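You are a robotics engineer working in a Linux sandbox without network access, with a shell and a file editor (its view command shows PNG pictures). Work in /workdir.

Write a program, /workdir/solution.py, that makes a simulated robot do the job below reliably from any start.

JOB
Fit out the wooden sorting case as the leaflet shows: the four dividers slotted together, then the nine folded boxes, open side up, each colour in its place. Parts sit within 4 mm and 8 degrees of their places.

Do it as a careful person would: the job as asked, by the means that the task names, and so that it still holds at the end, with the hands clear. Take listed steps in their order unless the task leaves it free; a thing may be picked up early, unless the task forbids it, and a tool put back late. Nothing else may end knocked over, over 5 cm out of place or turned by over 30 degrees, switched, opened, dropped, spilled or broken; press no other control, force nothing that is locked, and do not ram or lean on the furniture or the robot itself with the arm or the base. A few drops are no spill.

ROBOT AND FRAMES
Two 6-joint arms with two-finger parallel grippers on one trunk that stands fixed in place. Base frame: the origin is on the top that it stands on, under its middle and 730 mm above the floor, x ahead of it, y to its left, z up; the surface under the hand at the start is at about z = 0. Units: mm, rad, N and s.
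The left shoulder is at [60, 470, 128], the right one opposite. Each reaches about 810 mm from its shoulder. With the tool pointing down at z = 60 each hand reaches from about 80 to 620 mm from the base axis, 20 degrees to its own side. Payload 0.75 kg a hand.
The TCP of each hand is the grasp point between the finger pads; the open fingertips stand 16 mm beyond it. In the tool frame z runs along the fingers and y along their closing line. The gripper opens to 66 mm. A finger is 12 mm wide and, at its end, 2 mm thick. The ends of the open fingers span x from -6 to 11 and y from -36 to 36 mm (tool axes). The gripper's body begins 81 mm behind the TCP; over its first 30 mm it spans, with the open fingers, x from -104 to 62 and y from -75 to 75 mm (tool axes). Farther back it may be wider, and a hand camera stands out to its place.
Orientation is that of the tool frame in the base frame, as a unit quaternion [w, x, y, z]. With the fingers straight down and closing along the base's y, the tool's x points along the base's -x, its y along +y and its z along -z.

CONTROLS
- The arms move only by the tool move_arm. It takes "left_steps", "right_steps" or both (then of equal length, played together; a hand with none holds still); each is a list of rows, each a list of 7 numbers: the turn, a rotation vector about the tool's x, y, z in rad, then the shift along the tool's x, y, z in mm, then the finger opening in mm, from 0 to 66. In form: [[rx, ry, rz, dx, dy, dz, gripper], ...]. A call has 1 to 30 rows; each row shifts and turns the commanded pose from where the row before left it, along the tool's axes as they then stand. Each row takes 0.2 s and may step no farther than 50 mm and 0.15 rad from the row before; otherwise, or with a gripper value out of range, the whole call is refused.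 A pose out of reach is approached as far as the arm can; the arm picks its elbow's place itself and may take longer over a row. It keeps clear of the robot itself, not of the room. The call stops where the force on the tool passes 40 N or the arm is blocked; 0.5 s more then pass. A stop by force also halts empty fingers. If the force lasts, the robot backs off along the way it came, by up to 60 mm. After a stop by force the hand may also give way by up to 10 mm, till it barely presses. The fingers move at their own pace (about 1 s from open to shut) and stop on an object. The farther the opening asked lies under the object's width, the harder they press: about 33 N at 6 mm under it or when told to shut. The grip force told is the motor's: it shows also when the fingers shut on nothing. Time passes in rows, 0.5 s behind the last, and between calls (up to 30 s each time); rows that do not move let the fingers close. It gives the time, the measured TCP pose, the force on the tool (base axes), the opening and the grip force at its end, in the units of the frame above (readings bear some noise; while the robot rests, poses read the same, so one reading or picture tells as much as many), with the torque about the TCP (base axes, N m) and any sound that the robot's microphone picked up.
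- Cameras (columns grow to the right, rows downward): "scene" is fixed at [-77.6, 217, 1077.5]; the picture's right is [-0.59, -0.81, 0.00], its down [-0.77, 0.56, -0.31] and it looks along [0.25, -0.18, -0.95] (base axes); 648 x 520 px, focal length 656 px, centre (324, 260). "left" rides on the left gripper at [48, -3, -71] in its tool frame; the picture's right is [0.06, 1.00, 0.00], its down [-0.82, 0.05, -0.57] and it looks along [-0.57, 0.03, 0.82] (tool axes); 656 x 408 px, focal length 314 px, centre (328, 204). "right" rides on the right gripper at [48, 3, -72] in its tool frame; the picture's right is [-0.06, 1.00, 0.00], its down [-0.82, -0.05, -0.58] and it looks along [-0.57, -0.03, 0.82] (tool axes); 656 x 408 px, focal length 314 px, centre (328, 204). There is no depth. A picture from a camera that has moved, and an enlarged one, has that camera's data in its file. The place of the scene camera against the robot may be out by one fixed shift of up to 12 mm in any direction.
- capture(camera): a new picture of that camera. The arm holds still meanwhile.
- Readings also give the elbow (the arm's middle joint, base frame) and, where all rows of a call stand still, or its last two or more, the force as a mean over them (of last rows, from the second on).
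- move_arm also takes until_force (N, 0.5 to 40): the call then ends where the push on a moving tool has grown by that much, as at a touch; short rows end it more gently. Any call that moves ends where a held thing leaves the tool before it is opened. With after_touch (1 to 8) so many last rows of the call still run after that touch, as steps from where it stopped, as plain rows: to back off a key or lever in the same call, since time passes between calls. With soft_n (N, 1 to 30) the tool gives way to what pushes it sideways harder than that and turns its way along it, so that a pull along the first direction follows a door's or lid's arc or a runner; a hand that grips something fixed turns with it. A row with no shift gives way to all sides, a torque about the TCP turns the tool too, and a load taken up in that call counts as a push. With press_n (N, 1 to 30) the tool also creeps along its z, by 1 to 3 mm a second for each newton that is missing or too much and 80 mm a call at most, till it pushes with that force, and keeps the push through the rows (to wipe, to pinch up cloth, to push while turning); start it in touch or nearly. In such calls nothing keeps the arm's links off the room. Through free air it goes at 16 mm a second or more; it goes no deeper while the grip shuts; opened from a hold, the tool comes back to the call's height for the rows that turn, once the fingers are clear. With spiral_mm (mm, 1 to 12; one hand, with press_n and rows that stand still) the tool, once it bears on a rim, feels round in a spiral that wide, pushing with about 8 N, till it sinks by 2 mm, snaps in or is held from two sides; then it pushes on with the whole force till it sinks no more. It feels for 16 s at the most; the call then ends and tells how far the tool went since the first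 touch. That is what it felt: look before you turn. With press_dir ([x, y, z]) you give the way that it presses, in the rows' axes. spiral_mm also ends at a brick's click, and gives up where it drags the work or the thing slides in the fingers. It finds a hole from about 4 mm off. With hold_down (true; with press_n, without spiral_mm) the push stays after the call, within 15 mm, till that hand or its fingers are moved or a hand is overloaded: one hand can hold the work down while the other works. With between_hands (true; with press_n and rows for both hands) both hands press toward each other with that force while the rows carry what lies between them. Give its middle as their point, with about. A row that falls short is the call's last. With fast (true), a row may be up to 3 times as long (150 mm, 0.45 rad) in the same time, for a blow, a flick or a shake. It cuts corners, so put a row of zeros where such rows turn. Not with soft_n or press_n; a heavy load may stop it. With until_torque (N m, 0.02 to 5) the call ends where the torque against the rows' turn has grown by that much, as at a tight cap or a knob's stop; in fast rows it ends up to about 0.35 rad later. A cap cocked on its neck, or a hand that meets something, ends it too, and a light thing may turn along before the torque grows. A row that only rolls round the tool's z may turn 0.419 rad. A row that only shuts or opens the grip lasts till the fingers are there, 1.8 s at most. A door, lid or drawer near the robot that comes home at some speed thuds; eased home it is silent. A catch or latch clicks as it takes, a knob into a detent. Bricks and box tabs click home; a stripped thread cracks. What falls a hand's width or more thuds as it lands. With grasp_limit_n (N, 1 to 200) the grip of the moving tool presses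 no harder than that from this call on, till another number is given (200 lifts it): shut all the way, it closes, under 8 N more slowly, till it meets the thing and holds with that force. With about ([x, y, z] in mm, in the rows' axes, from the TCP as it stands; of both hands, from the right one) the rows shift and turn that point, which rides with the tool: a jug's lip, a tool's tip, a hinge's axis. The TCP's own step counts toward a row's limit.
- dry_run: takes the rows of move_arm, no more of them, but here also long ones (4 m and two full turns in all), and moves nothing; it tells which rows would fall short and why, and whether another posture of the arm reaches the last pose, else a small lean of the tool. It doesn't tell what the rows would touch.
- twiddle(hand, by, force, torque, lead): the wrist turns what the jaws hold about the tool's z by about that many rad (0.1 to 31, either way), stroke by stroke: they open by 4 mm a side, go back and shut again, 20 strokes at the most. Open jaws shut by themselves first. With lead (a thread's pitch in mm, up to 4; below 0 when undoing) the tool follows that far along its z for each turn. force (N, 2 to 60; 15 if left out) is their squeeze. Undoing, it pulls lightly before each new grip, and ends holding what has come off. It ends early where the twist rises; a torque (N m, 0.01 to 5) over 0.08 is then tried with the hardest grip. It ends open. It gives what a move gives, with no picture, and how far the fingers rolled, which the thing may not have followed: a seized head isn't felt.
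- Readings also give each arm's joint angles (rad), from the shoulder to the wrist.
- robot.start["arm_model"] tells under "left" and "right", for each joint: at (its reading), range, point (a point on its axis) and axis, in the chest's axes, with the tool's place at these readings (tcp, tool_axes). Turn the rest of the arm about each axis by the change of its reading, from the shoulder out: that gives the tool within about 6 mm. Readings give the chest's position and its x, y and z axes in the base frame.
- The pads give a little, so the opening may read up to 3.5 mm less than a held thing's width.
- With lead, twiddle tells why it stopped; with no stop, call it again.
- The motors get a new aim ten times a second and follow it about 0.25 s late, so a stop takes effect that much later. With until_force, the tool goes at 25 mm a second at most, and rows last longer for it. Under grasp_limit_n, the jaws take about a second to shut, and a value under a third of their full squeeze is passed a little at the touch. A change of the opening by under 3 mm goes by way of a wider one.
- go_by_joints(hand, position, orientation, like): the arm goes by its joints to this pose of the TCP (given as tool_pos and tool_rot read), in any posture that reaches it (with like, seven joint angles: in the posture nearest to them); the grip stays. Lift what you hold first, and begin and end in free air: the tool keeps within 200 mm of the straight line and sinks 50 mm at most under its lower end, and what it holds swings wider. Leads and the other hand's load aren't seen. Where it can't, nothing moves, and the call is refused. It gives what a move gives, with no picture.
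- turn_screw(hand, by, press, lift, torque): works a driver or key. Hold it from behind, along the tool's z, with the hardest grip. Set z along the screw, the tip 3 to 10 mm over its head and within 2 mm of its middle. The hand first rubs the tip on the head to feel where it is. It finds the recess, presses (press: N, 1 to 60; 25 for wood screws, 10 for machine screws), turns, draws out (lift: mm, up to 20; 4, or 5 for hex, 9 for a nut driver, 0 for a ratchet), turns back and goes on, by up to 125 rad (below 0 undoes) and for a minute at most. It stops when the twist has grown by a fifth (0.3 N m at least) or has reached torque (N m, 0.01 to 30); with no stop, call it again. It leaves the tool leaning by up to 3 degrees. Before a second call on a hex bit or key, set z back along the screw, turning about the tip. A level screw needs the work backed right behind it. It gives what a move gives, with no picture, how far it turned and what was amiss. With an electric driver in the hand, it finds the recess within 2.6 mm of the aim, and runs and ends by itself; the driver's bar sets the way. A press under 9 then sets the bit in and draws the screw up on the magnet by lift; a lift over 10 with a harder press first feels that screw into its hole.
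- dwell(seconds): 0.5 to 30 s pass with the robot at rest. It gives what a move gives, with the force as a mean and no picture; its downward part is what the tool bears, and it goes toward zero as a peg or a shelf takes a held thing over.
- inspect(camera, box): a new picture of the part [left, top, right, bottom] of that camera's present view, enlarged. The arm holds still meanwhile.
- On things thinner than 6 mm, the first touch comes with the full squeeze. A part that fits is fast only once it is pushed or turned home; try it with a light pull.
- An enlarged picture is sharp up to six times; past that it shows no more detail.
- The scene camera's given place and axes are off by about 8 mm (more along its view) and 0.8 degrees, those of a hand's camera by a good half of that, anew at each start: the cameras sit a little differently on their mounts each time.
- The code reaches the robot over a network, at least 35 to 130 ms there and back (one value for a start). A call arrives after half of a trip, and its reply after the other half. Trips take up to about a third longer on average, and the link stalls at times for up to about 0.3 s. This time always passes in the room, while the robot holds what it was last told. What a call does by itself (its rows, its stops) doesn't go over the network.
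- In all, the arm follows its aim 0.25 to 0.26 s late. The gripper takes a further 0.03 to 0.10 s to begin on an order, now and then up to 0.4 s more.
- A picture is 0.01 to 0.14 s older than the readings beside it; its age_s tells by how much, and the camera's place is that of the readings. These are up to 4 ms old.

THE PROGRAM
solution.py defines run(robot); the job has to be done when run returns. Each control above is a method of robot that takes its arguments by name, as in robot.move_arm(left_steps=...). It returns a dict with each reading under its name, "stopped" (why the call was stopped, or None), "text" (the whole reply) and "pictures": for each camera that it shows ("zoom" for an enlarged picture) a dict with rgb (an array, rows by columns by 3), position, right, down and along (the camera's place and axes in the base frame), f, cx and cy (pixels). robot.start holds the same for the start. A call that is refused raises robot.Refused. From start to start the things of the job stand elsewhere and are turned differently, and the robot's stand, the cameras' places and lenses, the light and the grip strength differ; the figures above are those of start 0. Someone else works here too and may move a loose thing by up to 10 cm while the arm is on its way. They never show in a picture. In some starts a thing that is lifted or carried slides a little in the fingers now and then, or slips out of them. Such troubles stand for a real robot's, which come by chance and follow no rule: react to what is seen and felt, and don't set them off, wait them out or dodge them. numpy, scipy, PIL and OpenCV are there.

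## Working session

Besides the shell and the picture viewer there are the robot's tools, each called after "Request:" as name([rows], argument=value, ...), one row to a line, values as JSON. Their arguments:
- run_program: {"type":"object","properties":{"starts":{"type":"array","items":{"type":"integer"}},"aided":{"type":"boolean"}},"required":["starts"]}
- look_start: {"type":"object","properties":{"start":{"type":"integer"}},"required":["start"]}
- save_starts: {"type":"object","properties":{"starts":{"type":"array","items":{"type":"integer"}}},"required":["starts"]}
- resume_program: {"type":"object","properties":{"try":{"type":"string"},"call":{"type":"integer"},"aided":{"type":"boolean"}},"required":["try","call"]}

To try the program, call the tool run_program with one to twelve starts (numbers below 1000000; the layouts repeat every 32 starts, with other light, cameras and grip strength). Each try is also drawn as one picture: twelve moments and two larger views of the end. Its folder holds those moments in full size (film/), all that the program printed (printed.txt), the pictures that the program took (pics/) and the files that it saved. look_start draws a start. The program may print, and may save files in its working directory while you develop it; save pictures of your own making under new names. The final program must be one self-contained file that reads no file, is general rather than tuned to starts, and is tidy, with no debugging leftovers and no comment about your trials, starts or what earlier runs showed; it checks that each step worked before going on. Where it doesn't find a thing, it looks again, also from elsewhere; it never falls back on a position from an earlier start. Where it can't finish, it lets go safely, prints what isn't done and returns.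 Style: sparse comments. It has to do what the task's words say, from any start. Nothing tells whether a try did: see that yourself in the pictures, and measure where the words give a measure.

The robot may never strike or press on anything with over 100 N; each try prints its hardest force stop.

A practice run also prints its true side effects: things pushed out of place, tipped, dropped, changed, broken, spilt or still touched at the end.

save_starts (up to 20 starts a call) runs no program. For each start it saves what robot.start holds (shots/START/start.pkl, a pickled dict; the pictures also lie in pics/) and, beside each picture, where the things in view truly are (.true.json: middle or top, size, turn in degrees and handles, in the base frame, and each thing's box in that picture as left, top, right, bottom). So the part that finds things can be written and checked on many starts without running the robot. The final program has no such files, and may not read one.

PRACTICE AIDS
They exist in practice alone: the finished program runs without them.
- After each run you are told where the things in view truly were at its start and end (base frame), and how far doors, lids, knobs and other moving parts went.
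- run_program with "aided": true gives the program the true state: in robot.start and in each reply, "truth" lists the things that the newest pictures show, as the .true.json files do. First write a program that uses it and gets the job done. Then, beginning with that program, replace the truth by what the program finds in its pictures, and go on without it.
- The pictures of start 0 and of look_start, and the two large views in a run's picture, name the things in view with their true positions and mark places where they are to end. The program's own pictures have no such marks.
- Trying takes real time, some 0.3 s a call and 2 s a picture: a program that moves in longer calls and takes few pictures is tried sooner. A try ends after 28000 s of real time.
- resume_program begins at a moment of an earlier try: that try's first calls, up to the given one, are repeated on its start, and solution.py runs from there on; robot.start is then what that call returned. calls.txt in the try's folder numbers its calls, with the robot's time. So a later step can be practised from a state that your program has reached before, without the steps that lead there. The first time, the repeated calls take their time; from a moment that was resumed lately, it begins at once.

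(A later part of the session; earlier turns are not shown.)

Request:
run_program(starts=[0,5])

```text
start 0: the program ran to its end; ended at 135 s after 70 calls; force stops 0; side effects: none; picture: runs/012_start0/film.png
truly, at the start (base frame, mm): wooden sorting case middle [279.0, 82.0, 20.0], turned -90.0 degrees; dark divider middle [87.0, 161.0, 8.0], turned -96.0 degrees; dark divider middle [411.0, 220.0, 17.0], turned 92.0 degrees; white divider middle [239.0, 315.0, 17.0], turned -90.0 degrees; white divider middle [299.0, 343.0, 17.0], turned 63.0 degrees; red card cell middle [107.0, -33.0, 23.0], turned -49.0 degrees; orange card cell middle [205.0, -119.0, 23.0], turned -95.0 degrees; yellow card cell middle [245.0, -374.0, 14.0], turned -10.0 degrees; green card cell middle [220.0, -243.0, 23.0], turned -109.0 degrees; teal card cell middle [98.0, -226.0, 21.0], turned 136.0 degrees; blue card cell middle [49.0, -317.0, 14.0], turned -82.0 degrees; purple card cell middle [319.0, -154.0, 23.0], turned -80.0 degrees; pink card cell middle [113.0, -113.0, 23.0], turned -93.0 degrees; white card cell middle [367.0, -363.0, 14.0], turned 142.0 degrees; sorting case leaflet middle [538.0, 70.0, 142.0], turned -90.0 degrees; sorting case board middle [372.0, 70.0, 8.0], turned -90.0 degrees
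truly, at the end (base frame, mm): wooden sorting case middle [279.0, 82.0, 20.0], turned -90.0 degrees; dark divider middle [87.0, 161.0, 8.0], turned -96.0 degrees; dark divider middle [310.0, 82.0, 23.0], turned 90.0 degrees; white divider middle [239.0, 315.0, 17.0], turned -90.0 degrees; white divider middle [299.0, 343.0, 17.0], turned 63.0 degrees; red card cell middle [107.0, -33.0, 23.0], turned -49.0 degrees; orange card cell middle [205.0, -119.0, 23.0], turned -95.0 degrees; yellow card cell middle [245.0, -374.0, 14.0], turned -10.0 degrees; green card cell middle [220.0, -243.0, 23.0], turned -109.0 degrees; teal card cell middle [98.0, -226.0, 21.0], turned 136.0 degrees; blue card cell middle [49.0, -317.0, 14.0], turned -82.0 degrees; purple card cell middle [319.0, -154.0, 23.0], turned -80.0 degrees; pink card cell middle [113.0, -113.0, 23.0], turned -93.0 degrees; white card cell middle [367.0, -363.0, 14.0], turned 142.0 degrees; sorting case board middle [372.0, 70.0, 8.0], turned -90.0 degrees; sorting case leaflet middle [538.0, 70.0, 142.0], turned -90.0 degrees
True 74.7 [281.92  83.28   9.  ] 90.31277135521734 [] 10
picked left 3.5 103.8 [ 4.38  0.   15.82] [-180.      0.      0.15]
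  pred [-96.95  -0.84  30.95] [96.05 -1.62 29.73]
28 True 0.84 [-96.73  -2.15  32.61] [96.22 -2.58 28.13] roll -2.9 w 3.5 [0.09 0.2  0.21]
  pred [-96.67  -0.    19.28] [96.33 -0.07 19.27]
19 True 0.86 [-96.69   0.25  19.31] [96.31 -0.02 19.35] roll -0.2 w 3.5 [0.08 0.21 0.21]
  pred [-96.45   0.34  18.38] [96.55 -0.4  18.22]
18 True 0.86 [-96.35  -0.06  18.33] [96.65 -0.5  18.21] roll -0.2 w 3.5 [0.08 0.2  0.2 ]
w 4.9
open 0.89 [-96.68  -0.24  -0.06] [96.32  0.51  0.62] roll -2.6
end 0.87 [-96.59  -0.74  -0.57] [96.4   0.5   0.65] roll -2.7
Traceback (most recent call last):
  File "solution.py", line 1567, in run
    plan = h.pick(s, lambda: h.plan(s, s.pose, upright_grasps(), T(), w.arms)); arm = plan.arm; o = w.other(arm)
  File "solution.py", line 1443, in pick
    arm = plan.arm
          ^^^^^^^^
AttributeError: 'NoneType' object has no attribute 'arm'

start 5: the program ran to its end; ended at 214 s after 126 calls; force stops 0; side effects: none; picture: runs/012_start5/film.png
truly, at the start (base frame, mm): wooden sorting case middle [270.0, -12.0, 20.0], turned -4.0 degrees; dark divider middle [192.0, 272.0, 17.0], turned -146.0 degrees; dark divider middle [352.0, 240.0, 17.0], turned 71.0 degrees; white divider middle [289.0, 215.0, 17.0], turned -90.0 degrees; white divider middle [461.0, 299.0, 17.0], turned -105.0 degrees; red card cell middle [310.0, -358.0, 23.0], turned -109.0 degrees; orange card cell middle [413.0, -272.0, 23.0], turned -59.0 degrees; yellow card cell middle [209.0, -284.0, 23.0], turned -6.0 degrees; green card cell middle [504.0, -449.0, 14.0], turned 16.0 degrees; teal card cell middle [130.0, -232.0, 19.0], turned 161.0 degrees; blue card cell middle [437.0, 31.0, 23.0], turned -139.0 degrees; purple card cell middle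 [397.0, -188.0, 23.0], turned -166.0 degrees; pink card cell middle [323.0, -452.0, 14.0], turned -10.0 degrees; white card cell middle [496.0, -298.0, 23.0], turned 114.0 degrees; sorting case board middle [422.0, -30.0, 8.0], turned -90.0 degrees
truly, at the end (base frame, mm): wooden sorting case middle [270.0, -12.0, 20.0], turned -4.0 degrees; dark divider middle [267.0, -43.0, 23.0], turned 176.0 degrees; dark divider middle [272.0, 19.0, 23.0], turned -5.0 degrees; white divider middle [289.0, 215.0, 17.0], turned -90.0 degrees; white divider middle [461.0, 299.0, 17.0], turned -105.0 degrees; red card cell middle [310.0, -358.0, 23.0], turned -109.0 degrees; orange card cell middle [413.0, -272.0, 23.0], turned -59.0 degrees; yellow card cell middle [209.0, -284.0, 23.0], turned -6.0 degrees; green card cell middle [504.0, -449.0, 14.0], turned 16.0 degrees; teal card cell middle [130.0, -232.0, 19.0], turned 161.0 degrees; blue card cell middle [437.0, 31.0, 23.0], turned -139.0 degrees; purple card cell middle [397.0, -188.0, 23.0], turned -166.0 degrees; pink card cell middle [323.0, -452.0, 14.0], turned -10.0 degrees; white card cell middle [496.0, -298.0, 23.0], turned 114.0 degrees; sorting case board middle [422.0, -30.0, 8.0], turned -90.0 degrees; sorting case leaflet middle [588.0, -30.0, 142.0], turned -90.0 degrees
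True 76.3 [271.14 -10.81   9.  ] 176.16849841817074 [] 9
picked left 3.5 107.4 [ 5.23  0.   16.25] [-180.     -0.      0.23]
  pred [-95.62   1.14  26.07] [97.38  1.66 26.21]
28 True 0.55 [-95.88   4.23  27.5 ] [96.99  0.74 21.24] roll 3.5 w 3.5 [0.43 0.2  0.32]
  pred [-96.47   0.67  17.55] [96.53  0.66 18.08]
19 True 0.80 [-95.4   -0.6   23.96] [97.4   2.42 15.61] roll -0.3 w 3.5 [0.14 0.17 0.23]
  pred [-97.34  -1.72  20.67] [95.66 -0.84 21.17]
18 True 0.83 [-97.11  -2.14  21.13] [95.88 -0.15 20.93] roll -0.5 w 3.5 [0.14 0.17 0.24]
  pred [-95.39  -1.21  16.5 ] [97.61 -1.24 17.12]
18 True 0.83 [-95.27  -1.48  16.31] [97.73 -0.89 16.45] roll -0.3 w 3.5 [0.13 0.18 0.26]
  pred [-96.02   0.86  17.46] [96.98  0.55 17.5 ]
18 True 0.83 [-95.9    0.77  17.75] [97.1   0.42 17.46] roll 0.0 w 3.5 [0.14 0.18 0.25]
w 5.1
open 0.83 [-96.46   0.53  -0.3 ] [95.99  0.32 14.21] roll 1.9
  sweep 0.9084960331140586
  sweep 1.3680869072659758
  sweep -0.7092376009882141
swept 0.87 [-96.52  -0.16   0.91] [96.48  0.16 -0.29] roll 2.7
end 0.84 [-96.72   0.13   0.57] [96.28 -0.21  0.25] roll 2.8
picked left 3.5 170.7 [ 4.32  0.   15.72] [-180.     -0.     -0.12]
  pred [-96.93   0.11  27.19] [96.07 -1.2  27.45]
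28 True 0.88 [-95.66   0.64  29.82] [97.34  0.39 29.8 ] roll 2.3 w 3.5 [0.3  0.14 0.21]
  pred [-96.84  -0.43  19.05] [96.16 -0.29 19.64]
19 True 0.83 [-96.55  -0.5   19.25] [96.45 -0.02 19.34] roll 0.3 w 3.5 [0.33 0.17 0.25]
  pred [-96.92  -2.35  22.13] [96.08 -1.89 22.35]
18 True 0.85 [-96.88  -2.14  22.29] [96.12 -2.02 21.91] roll -0.6 w 3.5 [0.3  0.15 0.2 ]
  pred [-95.73  -0.46  19.85] [97.27  0.23 20.34]
18 True 0.85 [-95.88  -0.65  20.12] [97.11  0.54 20.28] roll -0.1 w 3.5 [0.32 0.17 0.24]
  pred [-96.61   2.14  13.8 ] [96.38  1.5  13.06]
18 True 0.87 [-96.7    2.75  15.15] [96.26  0.86 11.71] roll 0.3 w 3.5 [0.33 0.17 0.25]
w 6.1
open 0.79 [-96.68  -0.34   0.87] [96.32 -0.14  0.64] roll 2.1
end 0.77 [-96.73   0.21   0.01] [96.26  1.11 -1.17] roll 2.2
done 214.3
```

```bash
cd /workdir && wc -l src/*.py dbg/*.py && cat src/10_geom.py src/20_shapes.py
```

```text
  119 src/10_geom.py
  158 src/20_shapes.py
  186 src/30_arm.py
   66 src/40_view.py
   57 src/42_colour.py
  225 src/44_fit.py
  184 src/60_world.py
   68 src/65_calib.py
  295 src/70_eyes.py
  163 src/80_hands.py
   52 dbg/data1.py
   49 dbg/exp1.py
   34 dbg/log.py
 1656 total
"""Fits out the rainbow sorting case: two dark dividers, two white ones, then nine boxes, row by row.

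The arms are first calibrated on the case. Every part is then found by its colour and measured by
fitting its edges in the hand cameras' pictures. Units: mm and rad, in the base frame.
"""
import collections
import copy
import functools
import itertools

import cv2
import numpy as np
from scipy.spatial.transform import Rotation

UP = np.array([0.0, 0.0, 1.0])
DOWN = np.diag([-1.0, 1.0, -1.0])
DEG = np.pi / 180


class Trouble(Exception):
    """A step did not work."""


# ---------------------------------------------------------------- poses

def rot(v):
    return cv2.Rodrigues(np.asarray(v, float))[0]


def rotvec(R):
    return Rotation.from_matrix(R).as_rotvec()


def rot_x(a):
    c, s = np.cos(a), np.sin(a)
    return np.array([[1, 0, 0], [0, c, -s], [0, s, c]])


def rot_y(a):
    c, s = np.cos(a), np.sin(a)
    return np.array([[c, 0, s], [0, 1, 0], [-s, 0, c]])


def rot_z(a):
    c, s = np.cos(a), np.sin(a)
    return np.array([[c, -s, 0], [s, c, 0], [0, 0, 1]])


def norm(v):
    return np.linalg.norm(v, axis=-1)


def unit(v):
    v = np.asarray(v, float)
    return v / np.maximum(norm(v), 1e-12)[..., None]


def wrap(a, period=2 * np.pi):
    return (a + period / 2) % period - period / 2


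def ramp(x, low, high):
    return np.clip((x - low) / (high - low), 0, 1)


class Pose:
    def __init__(self, p=(0, 0, 0), R=np.eye(3)):
        self.p, self.R = np.array(p, float), np.array(R, float)

    def __matmul__(self, other):
        if isinstance(other, Pose):
            return Pose(self.p + self.R @ other.p, self.R @ other.R)
        return np.asarray(other, float) @ self.R.T + self.p

    def inv(self):
        return Pose(-self.p @ self.R, self.R.T)

    def shifted(self, d):
        return Pose(self.p + d, self.R)

    def raised(self, height):
        return self.shifted(UP * height)

    def nudged(self, twist):
        return Pose(self.p + twist[:3], rot(twist[3:]) @ self.R)

    def minus(self, other):
        return np.r_[self.p - other.p, rotvec(self.R @ other.R.T)]

    @property
    def yaw(self):
        return np.arctan2(self.R[1, 0], self.R[0, 0])


def level(x, y, z, yaw):
    return Pose((x, y, z), rot_z(yaw))


def corners(solid):
    return np.array(list(itertools.product(*np.transpose(solid))), float)


def lattice(solid, step):
    axes = [np.linspace(a, b, int(np.ceil((b - a) / step)) + 1) for a, b in np.transpose(solid)]
    return np.stack(np.meshgrid(*axes, indexing="ij"), -1).reshape(-1, 3)


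def gaps(points, solids):
    """Signed distance of each point from the nearest of some axis-aligned solids."""
    d = np.abs(points[:, None] - solids.mean(1)) - (solids[:, 1] - solids[:, 0]) / 2
    return (norm(np.maximum(d, 0)) + np.minimum(d.max(2), 0)).min(1)


def entries(origin, rays, solids, shrink=0.0):
    """How far along each ray it first enters one of some axis-aligned solids (inf if never)."""
    rays = np.where(np.abs(rays) < 1e-9, 1e-9, rays)[:, None]
    a, b = (solids[:, 0] + shrink - origin) / rays, (solids[:, 1] - shrink - origin) / rays
    near, far = np.minimum(a, b).max(2), np.maximum(a, b).min(2)
    return np.where((near < far) & (far > 0), near, np.inf).min(1)


# ---------------------------------------------------------------- the things and their shapes

LAYOUT = (("red", "orange", "yellow"), ("green", "teal", "blue"), ("purple", "pink", "white"))
MAT_TOP = 9.0
CASE_HALF, CASE_INNER, CASE_RIM, CASE_FLOOR = 100.0, 90.0, 22.0, 6.0
GROOVE_AT, GROOVE_WIDTH = 30.67, 5.0
GROOVE_DEPTH = {"dark": 7.0, "white": 4.0}
STRIP_LENGTH = {"dark": 193.0, "white": 187.0}
STRIP_THICK, STRIP_HIGH = 4.0, 16.0
BOX_WIDE, BOX_HIGH = 53.0, 27.0
LEAFLET_WIDE, LEAFLET_LONG, LEAFLET_SLOPE = 420.0, 297.0, 60 * DEG
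TABLE = ((-80, 680), (-640, 660))


def sample_edges(edges, step):
    points, directions = [np.zeros((0, 3))], [np.zeros((0, 3))]
    for a, b in edges:
        count = max(1, round(norm(b - a) / step))
        points.append(a + (b - a) * (np.arange(count)[:, None] + 0.5) / count)
        directions.append(np.tile(unit(b - a), (count, 1)))
    return np.vstack(points), np.vstack(directions)


class Shape:
    """In a thing's own frame: edges to look for (true within rough mm), solids that block the view,
    the bulk to keep clear of, and core points that show its colour."""

    def __init__(self, colour, edges, solids, bulk=None, core=None, rough=0.0):
        self.colour, self.core, self.rough = colour, core, rough
        self.edges, self.solids = np.array(edges, float), np.array(solids, float)
        self.bounds = np.array([self.solids[:, 0].min(0), self.solids[:, 1].max(0)])
        self.bulk = self.bounds[None] if bulk is None else np.array(bulk, float)

    @functools.lru_cache(None)
    def samples(self, step):
        return sample_edges(self.edges, step)

    def silhouette(self, eye, step):
        """Points and directions along the outline of the bounds, as seen from an eye."""
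        middle, half = self.bounds.mean(0), (self.bounds[1] - self.bounds[0]) / 2
        edges = []
        for axis, a, b in itertools.product(range(3), (-1, 1), (-1, 1)):
            signs = np.roll([0, a, b], axis)
            if np.sum(signs * (eye - middle) > half * np.abs(signs)) == 1:
                edges.append([middle + half * (signs + end * np.eye(3)[axis]) for end in (-1, 1)])
        return sample_edges(edges, step)


class Thing:
    def __init__(self, name, shape, pose=None):
        self.name, self.shape, self.pose = name, shape, pose
        self.kind = name.split()[-1]

    def at(self, pose):
        moved = copy.copy(self)
        moved.pose = pose
        return moved

    def gaps(self, points):
        return gaps(self.pose.inv() @ points, self.shape.bulk)

    def corners(self):
        return self.pose @ corners(self.shape.bounds)

    def outline(self, step=12):
        return self.pose @ lattice(self.shape.bounds, step)


def block(solid, pose=Pose()):
    return Thing("block", Shape(None, [], [solid]), pose)


def chain(points):
    return list(zip(points, points[1:]))


def four_sides(side):
    """Turns the edges and solids that side(k) gives for the +x side to each side k of a square."""
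    edges, solids = [], []
    for k in range(4):
        R = rot_z(k * np.pi / 2)
        its_edges, its_solids = side(k)
        edges += [np.array(e) @ R.T for e in its_edges]
        solids += [np.sort(np.array(s) @ R.T, axis=0) for s in its_solids]
    return edges, solids


def case_shape():
    """The deep grooves lie on the x axis' ends; the origin is under the middle."""
    o, i, top = CASE_HALF, CASE_INNER, CASE_RIM
    cuts = [g + s * GROOVE_WIDTH / 2 for g in (-GROOVE_AT, GROOVE_AT) for s in (-1, 1)]

    def side(k):
        back = i + GROOVE_DEPTH["white" if k % 2 else "dark"]
        rim = [(i, -i)]
        for a, b in (cuts[:2], cuts[2:]):
            rim += [(i, a), (back, a), (back, b), (i, b)]
        edges = chain([(x, y, top) for x, y in rim + [(i, i)]])
        edges += chain([(o, -o, top), (o, o, top), (o, o, 0), (o, -o, 0)])
        spans = zip([-i] + cuts[1::2], cuts[::2] + [i])
        return edges, [((back, -o, 0), (o, o, top)), ((i, i, 0), (o, o, top))] + \
            [((i, a, 0), (o, b, top)) for a, b in spans]

    edges, solids = four_sides(side)
    floor = [((-o, -o, 0), (o, o, CASE_FLOOR))]
    walls = four_sides(lambda k: ([], [((i, -o, 0), (o, o, top))]))[1]
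    return Shape("wood", edges, solids + floor, walls + floor,
                 np.array([rot_z(k * np.pi / 2) @ (95, y, top) for k in range(4) for y in (-85, -60, -10, 10, 60, 85)]))


def strip_shape(colour):
    """A divider along x about its middle, z up as it is to stand: dark notches up, white ones down."""
    end, t, h, w = STRIP_LENGTH[colour] / 2, STRIP_THICK / 2, STRIP_HIGH / 2, GROOVE_WIDTH / 2
    notch = h if colour == "dark" else -h
    rim = [(-end, -notch), (-end, notch)]
    for g in (-GROOVE_AT, GROOVE_AT):
        rim += [(g - w - 1.5, notch), (g - w, notch * 0.8), (g - w, 0), (g + w, 0), (g + w, notch * 0.8),
                (g + w + 1.5, notch)]
    rim += [(end, notch), (end, -notch), (-end, -notch)]
    edges = [e for y in (-t, t) for e in chain([(x, y, z) for x, z in rim])]
    edges += [((x, -t, z), (x, t, z)) for x in (-end, end) for z in (-h, h)]
    cuts = [-end, -GROOVE_AT - w, -GROOVE_AT + w, GROOVE_AT - w, GROOVE_AT + w, end]
    solids = [((a, -t, -h), (b, t, h)) for a, b in zip(cuts[::2], cuts[1::2])]
    return Shape(colour, edges, solids + [((-end, -t, min(0, -notch)), (end, t, max(0, -notch)))],
                 core=lattice(((5 - end, 0, h - 1), (end - 5, 0, h - 1)), 5))


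def box_shape(colour):
    """An open box about its middle, the open side toward +z."""
    o, i, h = BOX_WIDE / 2, BOX_WIDE / 2 - 0.8, BOX_HIGH / 2
    outside = chain([(o, -o, h), (o, o, h), (o, o, -h), (o, -o, -h)])
    inside = chain([(i, i, h), (i, i, 1 - h), (i, -i, 1 - h)])
    edges, solids = four_sides(lambda k: (outside + inside, [((i, -o, -h), (o, o, h))]))
    return Shape(colour, edges, solids + [((-o, -o, -h), (o, o, 1 - h))],
                 core=lattice(((-22, -22, 0), (22, 22, 10)), 11), rough=0.4)


def mat_shape():
    x, y = 267.5, 355.0
    ring = [(-x, -y), (x, -y), (x, y), (-x, y), (-x, -y)]
    edges = [e for z in (0, MAT_TOP) for e in chain([(a, b, z) for a, b in ring])]
    return Shape("mat", edges, [((-x, -y, 0), (x, y, MAT_TOP))], rough=0.5)


def leaflet_shape():
    """The sheet, with x up its slope from the middle of its lower edge."""
    x, y = LEAFLET_LONG, LEAFLET_WIDE / 2
    return Shape("white", chain([(x, -y, 0), (0, -y, 0), (0, y, 0), (x, y, 0)]), [((0, -y, -2), (x, y, 0))],
                 [((0, -y, -150), (x, y, 0))], rough=0.5)


def fingers_shape(width):
    """The outline of both fingers as the hand's own camera sees it, in the tool frame."""
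    lines = np.array([((8.75, 2.58, 14.75), (14.27, 15.04, -13.17)), ((6.88, -0.04, 17.07), (-0.14, -0.1, 17.0)),
                      ((-2.26, 0.06, 15.27), (-14.05, 3.34, -17.43))]) + (0, width / 2, 0)
    return Shape(None, np.vstack([lines, lines * (1, -1, 1)]), [((0, 0, 30), (1, 1, 31))])
```

```bash
cd /workdir && cat src/00*.py 2>/dev/null; cat src/30_arm.py src/40_view.py src/42_colour.py
```

```text
# ---------------------------------------------------------------- the arms

UPPER_ARM, FOREARM, HAND = np.array([59.55, 0.0, 300.0]), 300.0, 199.7
JOINT_RANGE = np.array([[-2.6, 2.6], [-1.2, 1.19], [0.33, 2.8], [-1.7, 1.7], [0.2, 2.12], [-2.95, 2.95]])
CAMERA_MOUNT = {"left": Pose((47.6, -2.65, -71.0), rot(np.array([-28.08, -26.42, 83.62]) * DEG)),
                "right": Pose((47.45, 3.0, -70.9), rot(np.array([-26.86, -28.49, 90.2]) * DEG))}
OPEN = 66.0
FINGERTIP = np.array([3.4, 0.0, 17.0])
# Convex pieces of the +y finger when shut, and the rest of the hand, in the tool frame.
FINGER_PIECES = (np.array([(x, y, 17) for x in (-1.7, 8.4) for y in (0, 2)] +
                          [(x, y, -42) for x in (-22.5, 20.5) for y in (5, 27.5)]),
                 np.array([(x, y, z) for x, z in ((-22, -42), (22, -40), (33, -52), (33, -68), (-24, -81), (24, -81))
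                           for y in (5.5, 28)]))
HAND_SOLIDS = np.array([((-28, -75, -111), (32, 75, -81)), ((-104, -32, -160), (0, 32, -85)),
                        ((34, -14, -95), (62, 14, -58)), ((-32, -32, -225), (32, 32, -111))], float)
HAND_POINTS = np.vstack([lattice(s, 40) for s in HAND_SOLIDS])
FOREARM_RING = 35 * np.vstack([np.eye(3), -np.eye(3)])
BULKY_POINTS = len(HAND_POINTS) + 8 * len(FOREARM_RING)
BACK_OFF = np.array([0.016, 0, 0, 0.025, 0, 0.03])


def finger_pieces(width):
    return [(piece + (0, width / 2, 0)) * (1, s, 1) for s in (-1, 1) for piece in FINGER_PIECES]


@functools.lru_cache(None)
def finger_points(width):
    tip, root = (np.vstack([ring, (ring[:2] + ring[2:]) / 2]) for ring in np.split(FINGER_PIECES[0], 2))
    points = np.vstack([tip + (root - tip) * s for s in (0, 0.1, 0.2, 0.35, 0.5, 0.75)] + [FINGER_PIECES[1]])
    return np.vstack([(points + (0, width / 2, 0)) * (1, s, 1) for s in (-1, 1)])


class Arm:
    """One arm. Its true pose follows from the joints' readings and the errors found by calibration."""

    def __init__(self, robot, side):
        model = robot.start["arm_model"][side]
        self.robot, self.side = robot, side
        self.shoulder = np.round(np.add(robot.start["chest position"], model["point"][1]))
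        turn = np.sign(model["axis"][0][2])
        self.signs = np.array([turn, 1, 1, turn, 1, turn])
        self.base, self.offsets, self.mount, self.doubt = Pose(), np.zeros(6), CAMERA_MOUNT[side], 0.08
        self.gains = np.ones(3)
        self.lag = np.array([0.002, 0.005, 0.0, 0.003, 0.004, 0.002])
        self.held, self.hold, self.busy = None, None, False
        self.read(robot.start)
        self.aim, self.aim_known = self.q.copy(), False
        self.grip = OPEN

    def links(self, q):
        """The joints' points and axes, and the tool's pose."""
        base = rot_z(q[0])
        upper = base @ rot_y(q[1])
        fore = upper @ rot_y(q[2])
        rolled = fore @ rot_z(q[3])
        R = rolled @ rot_y(q[4]) @ rot_z(q[5])
        elbow = self.shoulder + upper @ UPPER_ARM
        wrist = elbow + fore[:, 2] * FOREARM
        return (np.array([self.shoulder, self.shoulder, elbow, wrist, wrist, wrist]),
                np.array([UP, base[:, 1], base[:, 1], fore[:, 2], rolled[:, 1], R[:, 2]]),
                Pose(wrist + R[:, 2] * HAND, R))

    def tool(self, q):
        return self.links(q)[2]

    def jacobian(self, q, point):
        points, axes, _ = self.links(q)
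        return np.vstack([np.cross(axes, point - points).T, axes.T])

    def solve(self, pose):
        w = pose.p - pose.R[:, 2] * HAND - self.shoulder
        upper, slant = norm(UPPER_ARM), np.arctan2(UPPER_ARM[0], UPPER_ARM[2])
        bend = np.arccos(np.clip((w @ w - upper ** 2 - FOREARM ** 2) / (2 * upper * FOREARM), -1, 1))
        q1, q3 = np.arctan2(w[1], w[0]), bend + slant
        q2 = (np.arctan2(np.hypot(w[0], w[1]), w[2]) - slant
              - np.arctan2(FOREARM * np.sin(bend), upper + FOREARM * np.cos(bend)))
        M = (rot_z(q1) @ rot_y(q2 + q3)).T @ pose.R
        return np.array([q1, q2, q3, np.arctan2(M[1, 2], M[0, 2]), np.arccos(np.clip(M[2, 2], -1, 1)),
                         np.arctan2(M[2, 1], -M[2, 0])])

    def joints_for(self, pose):
        """The readings at which the tool is truly at this pose, or None if it is out of reach."""
        q = self.solve(self.base.inv() @ pose) - self.offsets
        return q if np.all((q > JOINT_RANGE[:, 0]) & (q < JOINT_RANGE[:, 1])) else None

    def true(self, q):
        return self.base @ self.tool(q + self.offsets)

    @property
    def pose(self):
        return self.true(self.q)

    def read(self, reply):
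        """Blends the rounded joint angles with the rounded tool pose."""
        q = np.array(reply[self.side + "_joint angles"])[[0, 1, 3, 4, 5, 6]] * self.signs
        w, x, y, z = reply[self.side + "_tool_rot"]
        told = Pose(reply[self.side + "_tool_pos"], Rotation.from_quat([x, y, z, w]).as_matrix())
        tool = self.tool(q)
        weight = 1 / np.array([0.12, 0.12, 0.12, 7e-4, 7e-4, 7e-4])
        A = np.vstack([self.jacobian(q, tool.p) * weight[:, None], np.eye(6) / 6e-4])
        self.q = q + np.linalg.lstsq(A, np.r_[told.minus(tool) * weight, np.zeros(6)], rcond=None)[0]
        self.width = reply[self.side + "_width"]
        if self.held:
            self.held.pose = self.pose @ self.hold

    def resync(self):
        """Makes the commanded pose known again; for free air only."""
        pose = self.tool(self.q - self.lag)
        x, y, z, w = Rotation.from_matrix(pose.R).as_quat()
        like = np.insert(self.q * self.signs, 2, 0)
        try:
            reply = self.robot.go_by_joints(hand=self.side, position=pose.p.tolist(),
                                            orientation=[float(v) for v in (w, x, y, z)], like=like.tolist())
        except self.robot.Refused:
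            return
        self.aim, self.aim_known = self.q - self.lag, not reply["stopped"]
        self.read(reply)

    def rows(self, a, b):
        """Rows that lead from one joint aim to another."""
        for count in itertools.count(int(np.abs(b - a).max() / 0.2) + 1):
            poses = [self.tool(a + (b - a) * k / count) for k in range(count + 1)]
            steps = [p.inv() @ q for p, q in chain(poses)]
            rows = np.array([[*rotvec(step.R), *step.p, self.grip] for step in steps])
            if norm(rows[:, :3]).max() < 0.145 and norm(rows[:, 3:6]).max() < 48:
                return rows.tolist()

    def play(self, aims, **options):
        """Runs through joint aims, a row or more each; tells why it stopped early, if it did."""
        rows = [row for a, b in chain([self.aim] + aims) for row in self.rows(a, b)]
        self.aim = aims[-1]
        for first in range(0, len(rows), 30):
            try:
                reply = self.robot.move_arm(**{self.side + "_steps": rows[first:first + 30]}, **options)
            except self.robot.Refused as refusal:
                self.aim, self.aim_known = self.q - self.lag, False
                return str(refusal)
            self.read(reply)
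            if reply["stopped"]:
                self.aim, self.aim_known = self.q - self.lag, False
                return reply["stopped"]
        if np.abs(self.q - self.aim).max() > 0.09:
            self.aim, self.aim_known = self.q - self.lag, False
            return "fell short"
        return None

    def set_grip(self, width, **options):
        self.grip = width
        return self.play([self.aim], **options)

    def line(self, start, goal, step):
        """Joint readings along a straight line of the tool, or None if a part is out of reach."""
        twist = goal.minus(start)
        count = int(max(norm(twist[:3]) / step, norm(twist[3:]) / 0.12)) + 1
        path = [self.joints_for(start.nudged(twist * (k + 1) / count)) for k in range(count)]
        if any(q is None for q in path) or np.abs(np.diff([self.solve(self.base.inv() @ start)] + path, axis=0)).max() > 0.7:
            return None
        return path

    def body(self, q, width, laden):
        """Points on the fingers, the hand, the forearm and what is held."""
        joints, _, tool = self.links(q + self.offsets)
        forearm = joints[2] + np.linspace(0, 1, 8)[:, None, None] * (joints[3] - joints[2]) + FOREARM_RING
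        points = [finger_points(round(width)), HAND_POINTS]
        if self.held and laden:
            points.insert(0, self.hold @ lattice(self.held.shape.bounds, 14))
        return self.base @ np.vstack([tool @ np.vstack(points), forearm.reshape(-1, 3)])

    def limbs(self):
        """The arm as blocks, without its fingers."""
        q = self.q + self.offsets
        joints = self.links(q)[0]
        upper = rot_z(q[0]) @ rot_y(q[1])
        return [block(((-35, -55, -30), (95, 55, 335)), self.base @ Pose(self.shoulder, upper)),
                block(((-42, -42, -40), (42, 42, 325)), self.base @ Pose(joints[2], upper @ rot_y(q[2])))] + \
            [block(solid, self.pose) for solid in HAND_SOLIDS]

    def fingers(self):
        """The fingers as blocks that taper in steps."""
        half, blocks = self.width / 2, []
        for x, thick, z0, z1 in ((8, 7, 4, 17), (13, 13, -14, 4), (19, 19, -30, -14), (30, 28, -81, -30)):
            blocks += [block(((3 - x, min(s * half, s * (half + thick)), z0), (3 + x, max(s * half, s * (half + thick)), z1)),
                             self.pose) for s in (-1, 1)]
        return blocks


# ---------------------------------------------------------------- pictures

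HAND_LENS, HAND_PICTURE = (313.9, 328.0, 204.0), (408, 656)


def clip_near(points, near=4.0):
    """The vertices of a convex piece (camera frame) once all behind the near plane is cut off."""
    front, back = points[points[:, 2] >= near], points[points[:, 2] < near]
    cuts = [a + (b - a) * (a[2] - near) / (a[2] - b[2]) for a in front for b in back]
    return np.vstack([front] + cuts)


class Camera:
    """A pinhole camera with a mask of what the robot's own parts leave free."""

    def __init__(self, pose, lens, size):
        self.pose, self.f, self.centre, self.size = pose, lens[0], np.array(lens[1:]), size
        self.free = np.ones(size, np.uint8)

    def project(self, points):
        d = (points - self.pose.p) @ self.pose.R
        return self.centre + self.f * d[..., :2] / np.maximum(d[..., 2:], 1e-3), d[..., 2]

    def rays(self, uv):
        return np.concatenate([(uv - self.centre) / self.f, np.ones_like(uv[..., :1])], -1) @ self.pose.R.T

    def on_plane(self, uv, z):
        rays = self.rays(np.asarray(uv, float))
        return self.pose.p + rays * ((z - self.pose.p[2]) / np.minimum(rays[..., 2:], -1e-3))

    def cover(self, piece, margin=0):
        """The pixels of a convex piece."""
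        mask = np.zeros(self.size, np.uint8)
        d = clip_near((piece - self.pose.p) @ self.pose.R)
        if len(d):
            uv = np.clip(self.centre + self.f * d[:, :2] / d[:, 2:], -3e4, 3e4)
            hull = cv2.convexHull(np.round(uv - 0.5).astype(np.int32))
            cv2.fillConvexPoly(mask, hull, 1)
            if margin:
                cv2.polylines(mask, [hull], True, 1, 2 * int(margin))
        return mask

    def hide(self, pieces, margin):
        for piece in pieces:
            self.free &= 1 - self.cover(piece, margin)

    def sees(self, points, blockers=()):
        uv, depth = self.project(points)
        seen = (depth > 15) & np.all((uv > 2) & (uv < np.array(self.size[::-1]) - 2), axis=1)
        seen[seen] = self.free[uv[seen, 1].astype(int), uv[seen, 0].astype(int)] > 0
        for thing in blockers:
            local = thing.pose.inv()
            origin = local @ self.pose.p
            rays = local @ points[seen] - origin
            near = entries(origin, rays, thing.shape.bounds[None]) < 1
            if near.any():
                near[near] = entries(origin, rays[near], thing.shape.solids, 0.25) < 1
                seen[seen] = ~near
        return seen


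def told_pose(picture):
    u, _, vt = np.linalg.svd(np.column_stack([picture["right"], picture["down"], picture["along"]]))
    return Pose(picture["position"], u @ vt)


# Hue in degrees, saturation, and brightness against the mat's, once the mat has its true tint.
MAT_TINT = np.array([0.92, 1.0, 1.06])
GATES = {"red": [((-12, 11), (0.5, 2), (0.55, 9))],
         "orange": [((16, 40), (0.54, 2), (0.85, 9))],
         "yellow": [((42, 68), (0.55, 2), (0.65, 9))],
         "green": [((76, 118), (0.45, 2), (0.45, 9))],
         "teal": [((152, 189), (0.32, 2), (0.55, 9))],
         "blue": [((198, 230), (0.48, 2), (0.5, 9))],
         "purple": [((246, 283), (0.28, 2), (0.45, 9))],
         "pink": [((303, 346), (0.28, 2), (0.7, 9))],
         "white": [(None, (-1, 0.135), (1.4, 9)), (None, (-1, 0.065), (0.65, 9))],
         "dark": [((-8, 27), (0.11, 0.61), (0.12, 1.45))],
         "wood": [((27, 66), (0.12, 0.57), (0.65, 9)), ((27, 66), (0.04, 0.3), (1.8, 9))],
         "mat": [((180, 236), (0.06, 0.26), (0.35, 1.5))]}


def between(x, limits, soft):
    return np.clip(np.minimum(x - limits[0], limits[1] - x) / (2 * soft) + 0.5, 0, 1)


def gate(hsv, hues, saturations, brightnesses):
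    hue, saturation, brightness = hsv
    passed = between(saturation, saturations, 0.03) * between(brightness, brightnesses, 0.12)
    if hues:
        middle = (hues[0] + hues[1]) / 2
        passed *= between(wrap(hue - middle, 360) + middle, hues, 3)
    return passed


def balanced_hsv(rgb, gains):
    """A burnt-out channel counts as the brightest, and what colour is left there counts double."""
    balanced, burnt = (rgb * gains / 255).astype(np.float32), rgb > 248
    balanced = np.where(burnt, balanced.max(2, keepdims=True), balanced)
    hue, saturation, value = cv2.split(cv2.cvtColor(balanced, cv2.COLOR_RGB2HSV))
    saturation += np.minimum(saturation, 0.09) * burnt.any(2)
    sparse = [plane[::4, ::4] for plane in (hue, saturation, value)]
    for colour, ratio in (("mat", 1.0), ("wood", 1.9)):
        found = sparse[2][gate(sparse, *GATES[colour][0][:2], (0.2, 9)) > 0.9]
        if len(found) > 400:
            return hue, saturation, value / np.percentile(found, 60) * ratio
    return hue, saturation, value / 0.43


def white_balance(views):
    """Gains that give the mat, the largest dull area in the middle of the table, its true tint."""
    pixels = []
    for view in views:
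        points = lattice(((150, -250, MAT_TOP), (480, 350, MAT_TOP)), 6)
        pixels.append(view.values(view.rgb, view.project(points[view.sees(points)])[0][:, None])[:, 0] + 1)
    pixels = np.vstack(pixels)
    tints = pixels / pixels[:, 1:2]
    tints = tints[(tints[:, 0] < 1.2 * tints[:, 2]) & (pixels[:, 1] > 45) & (pixels[:, 1] < 170)]
    tint = np.median(tints, 0)
    gains = MAT_TINT / np.median(tints[norm(tints - tint) < 0.06], 0)
    return gains / gains.mean()
```

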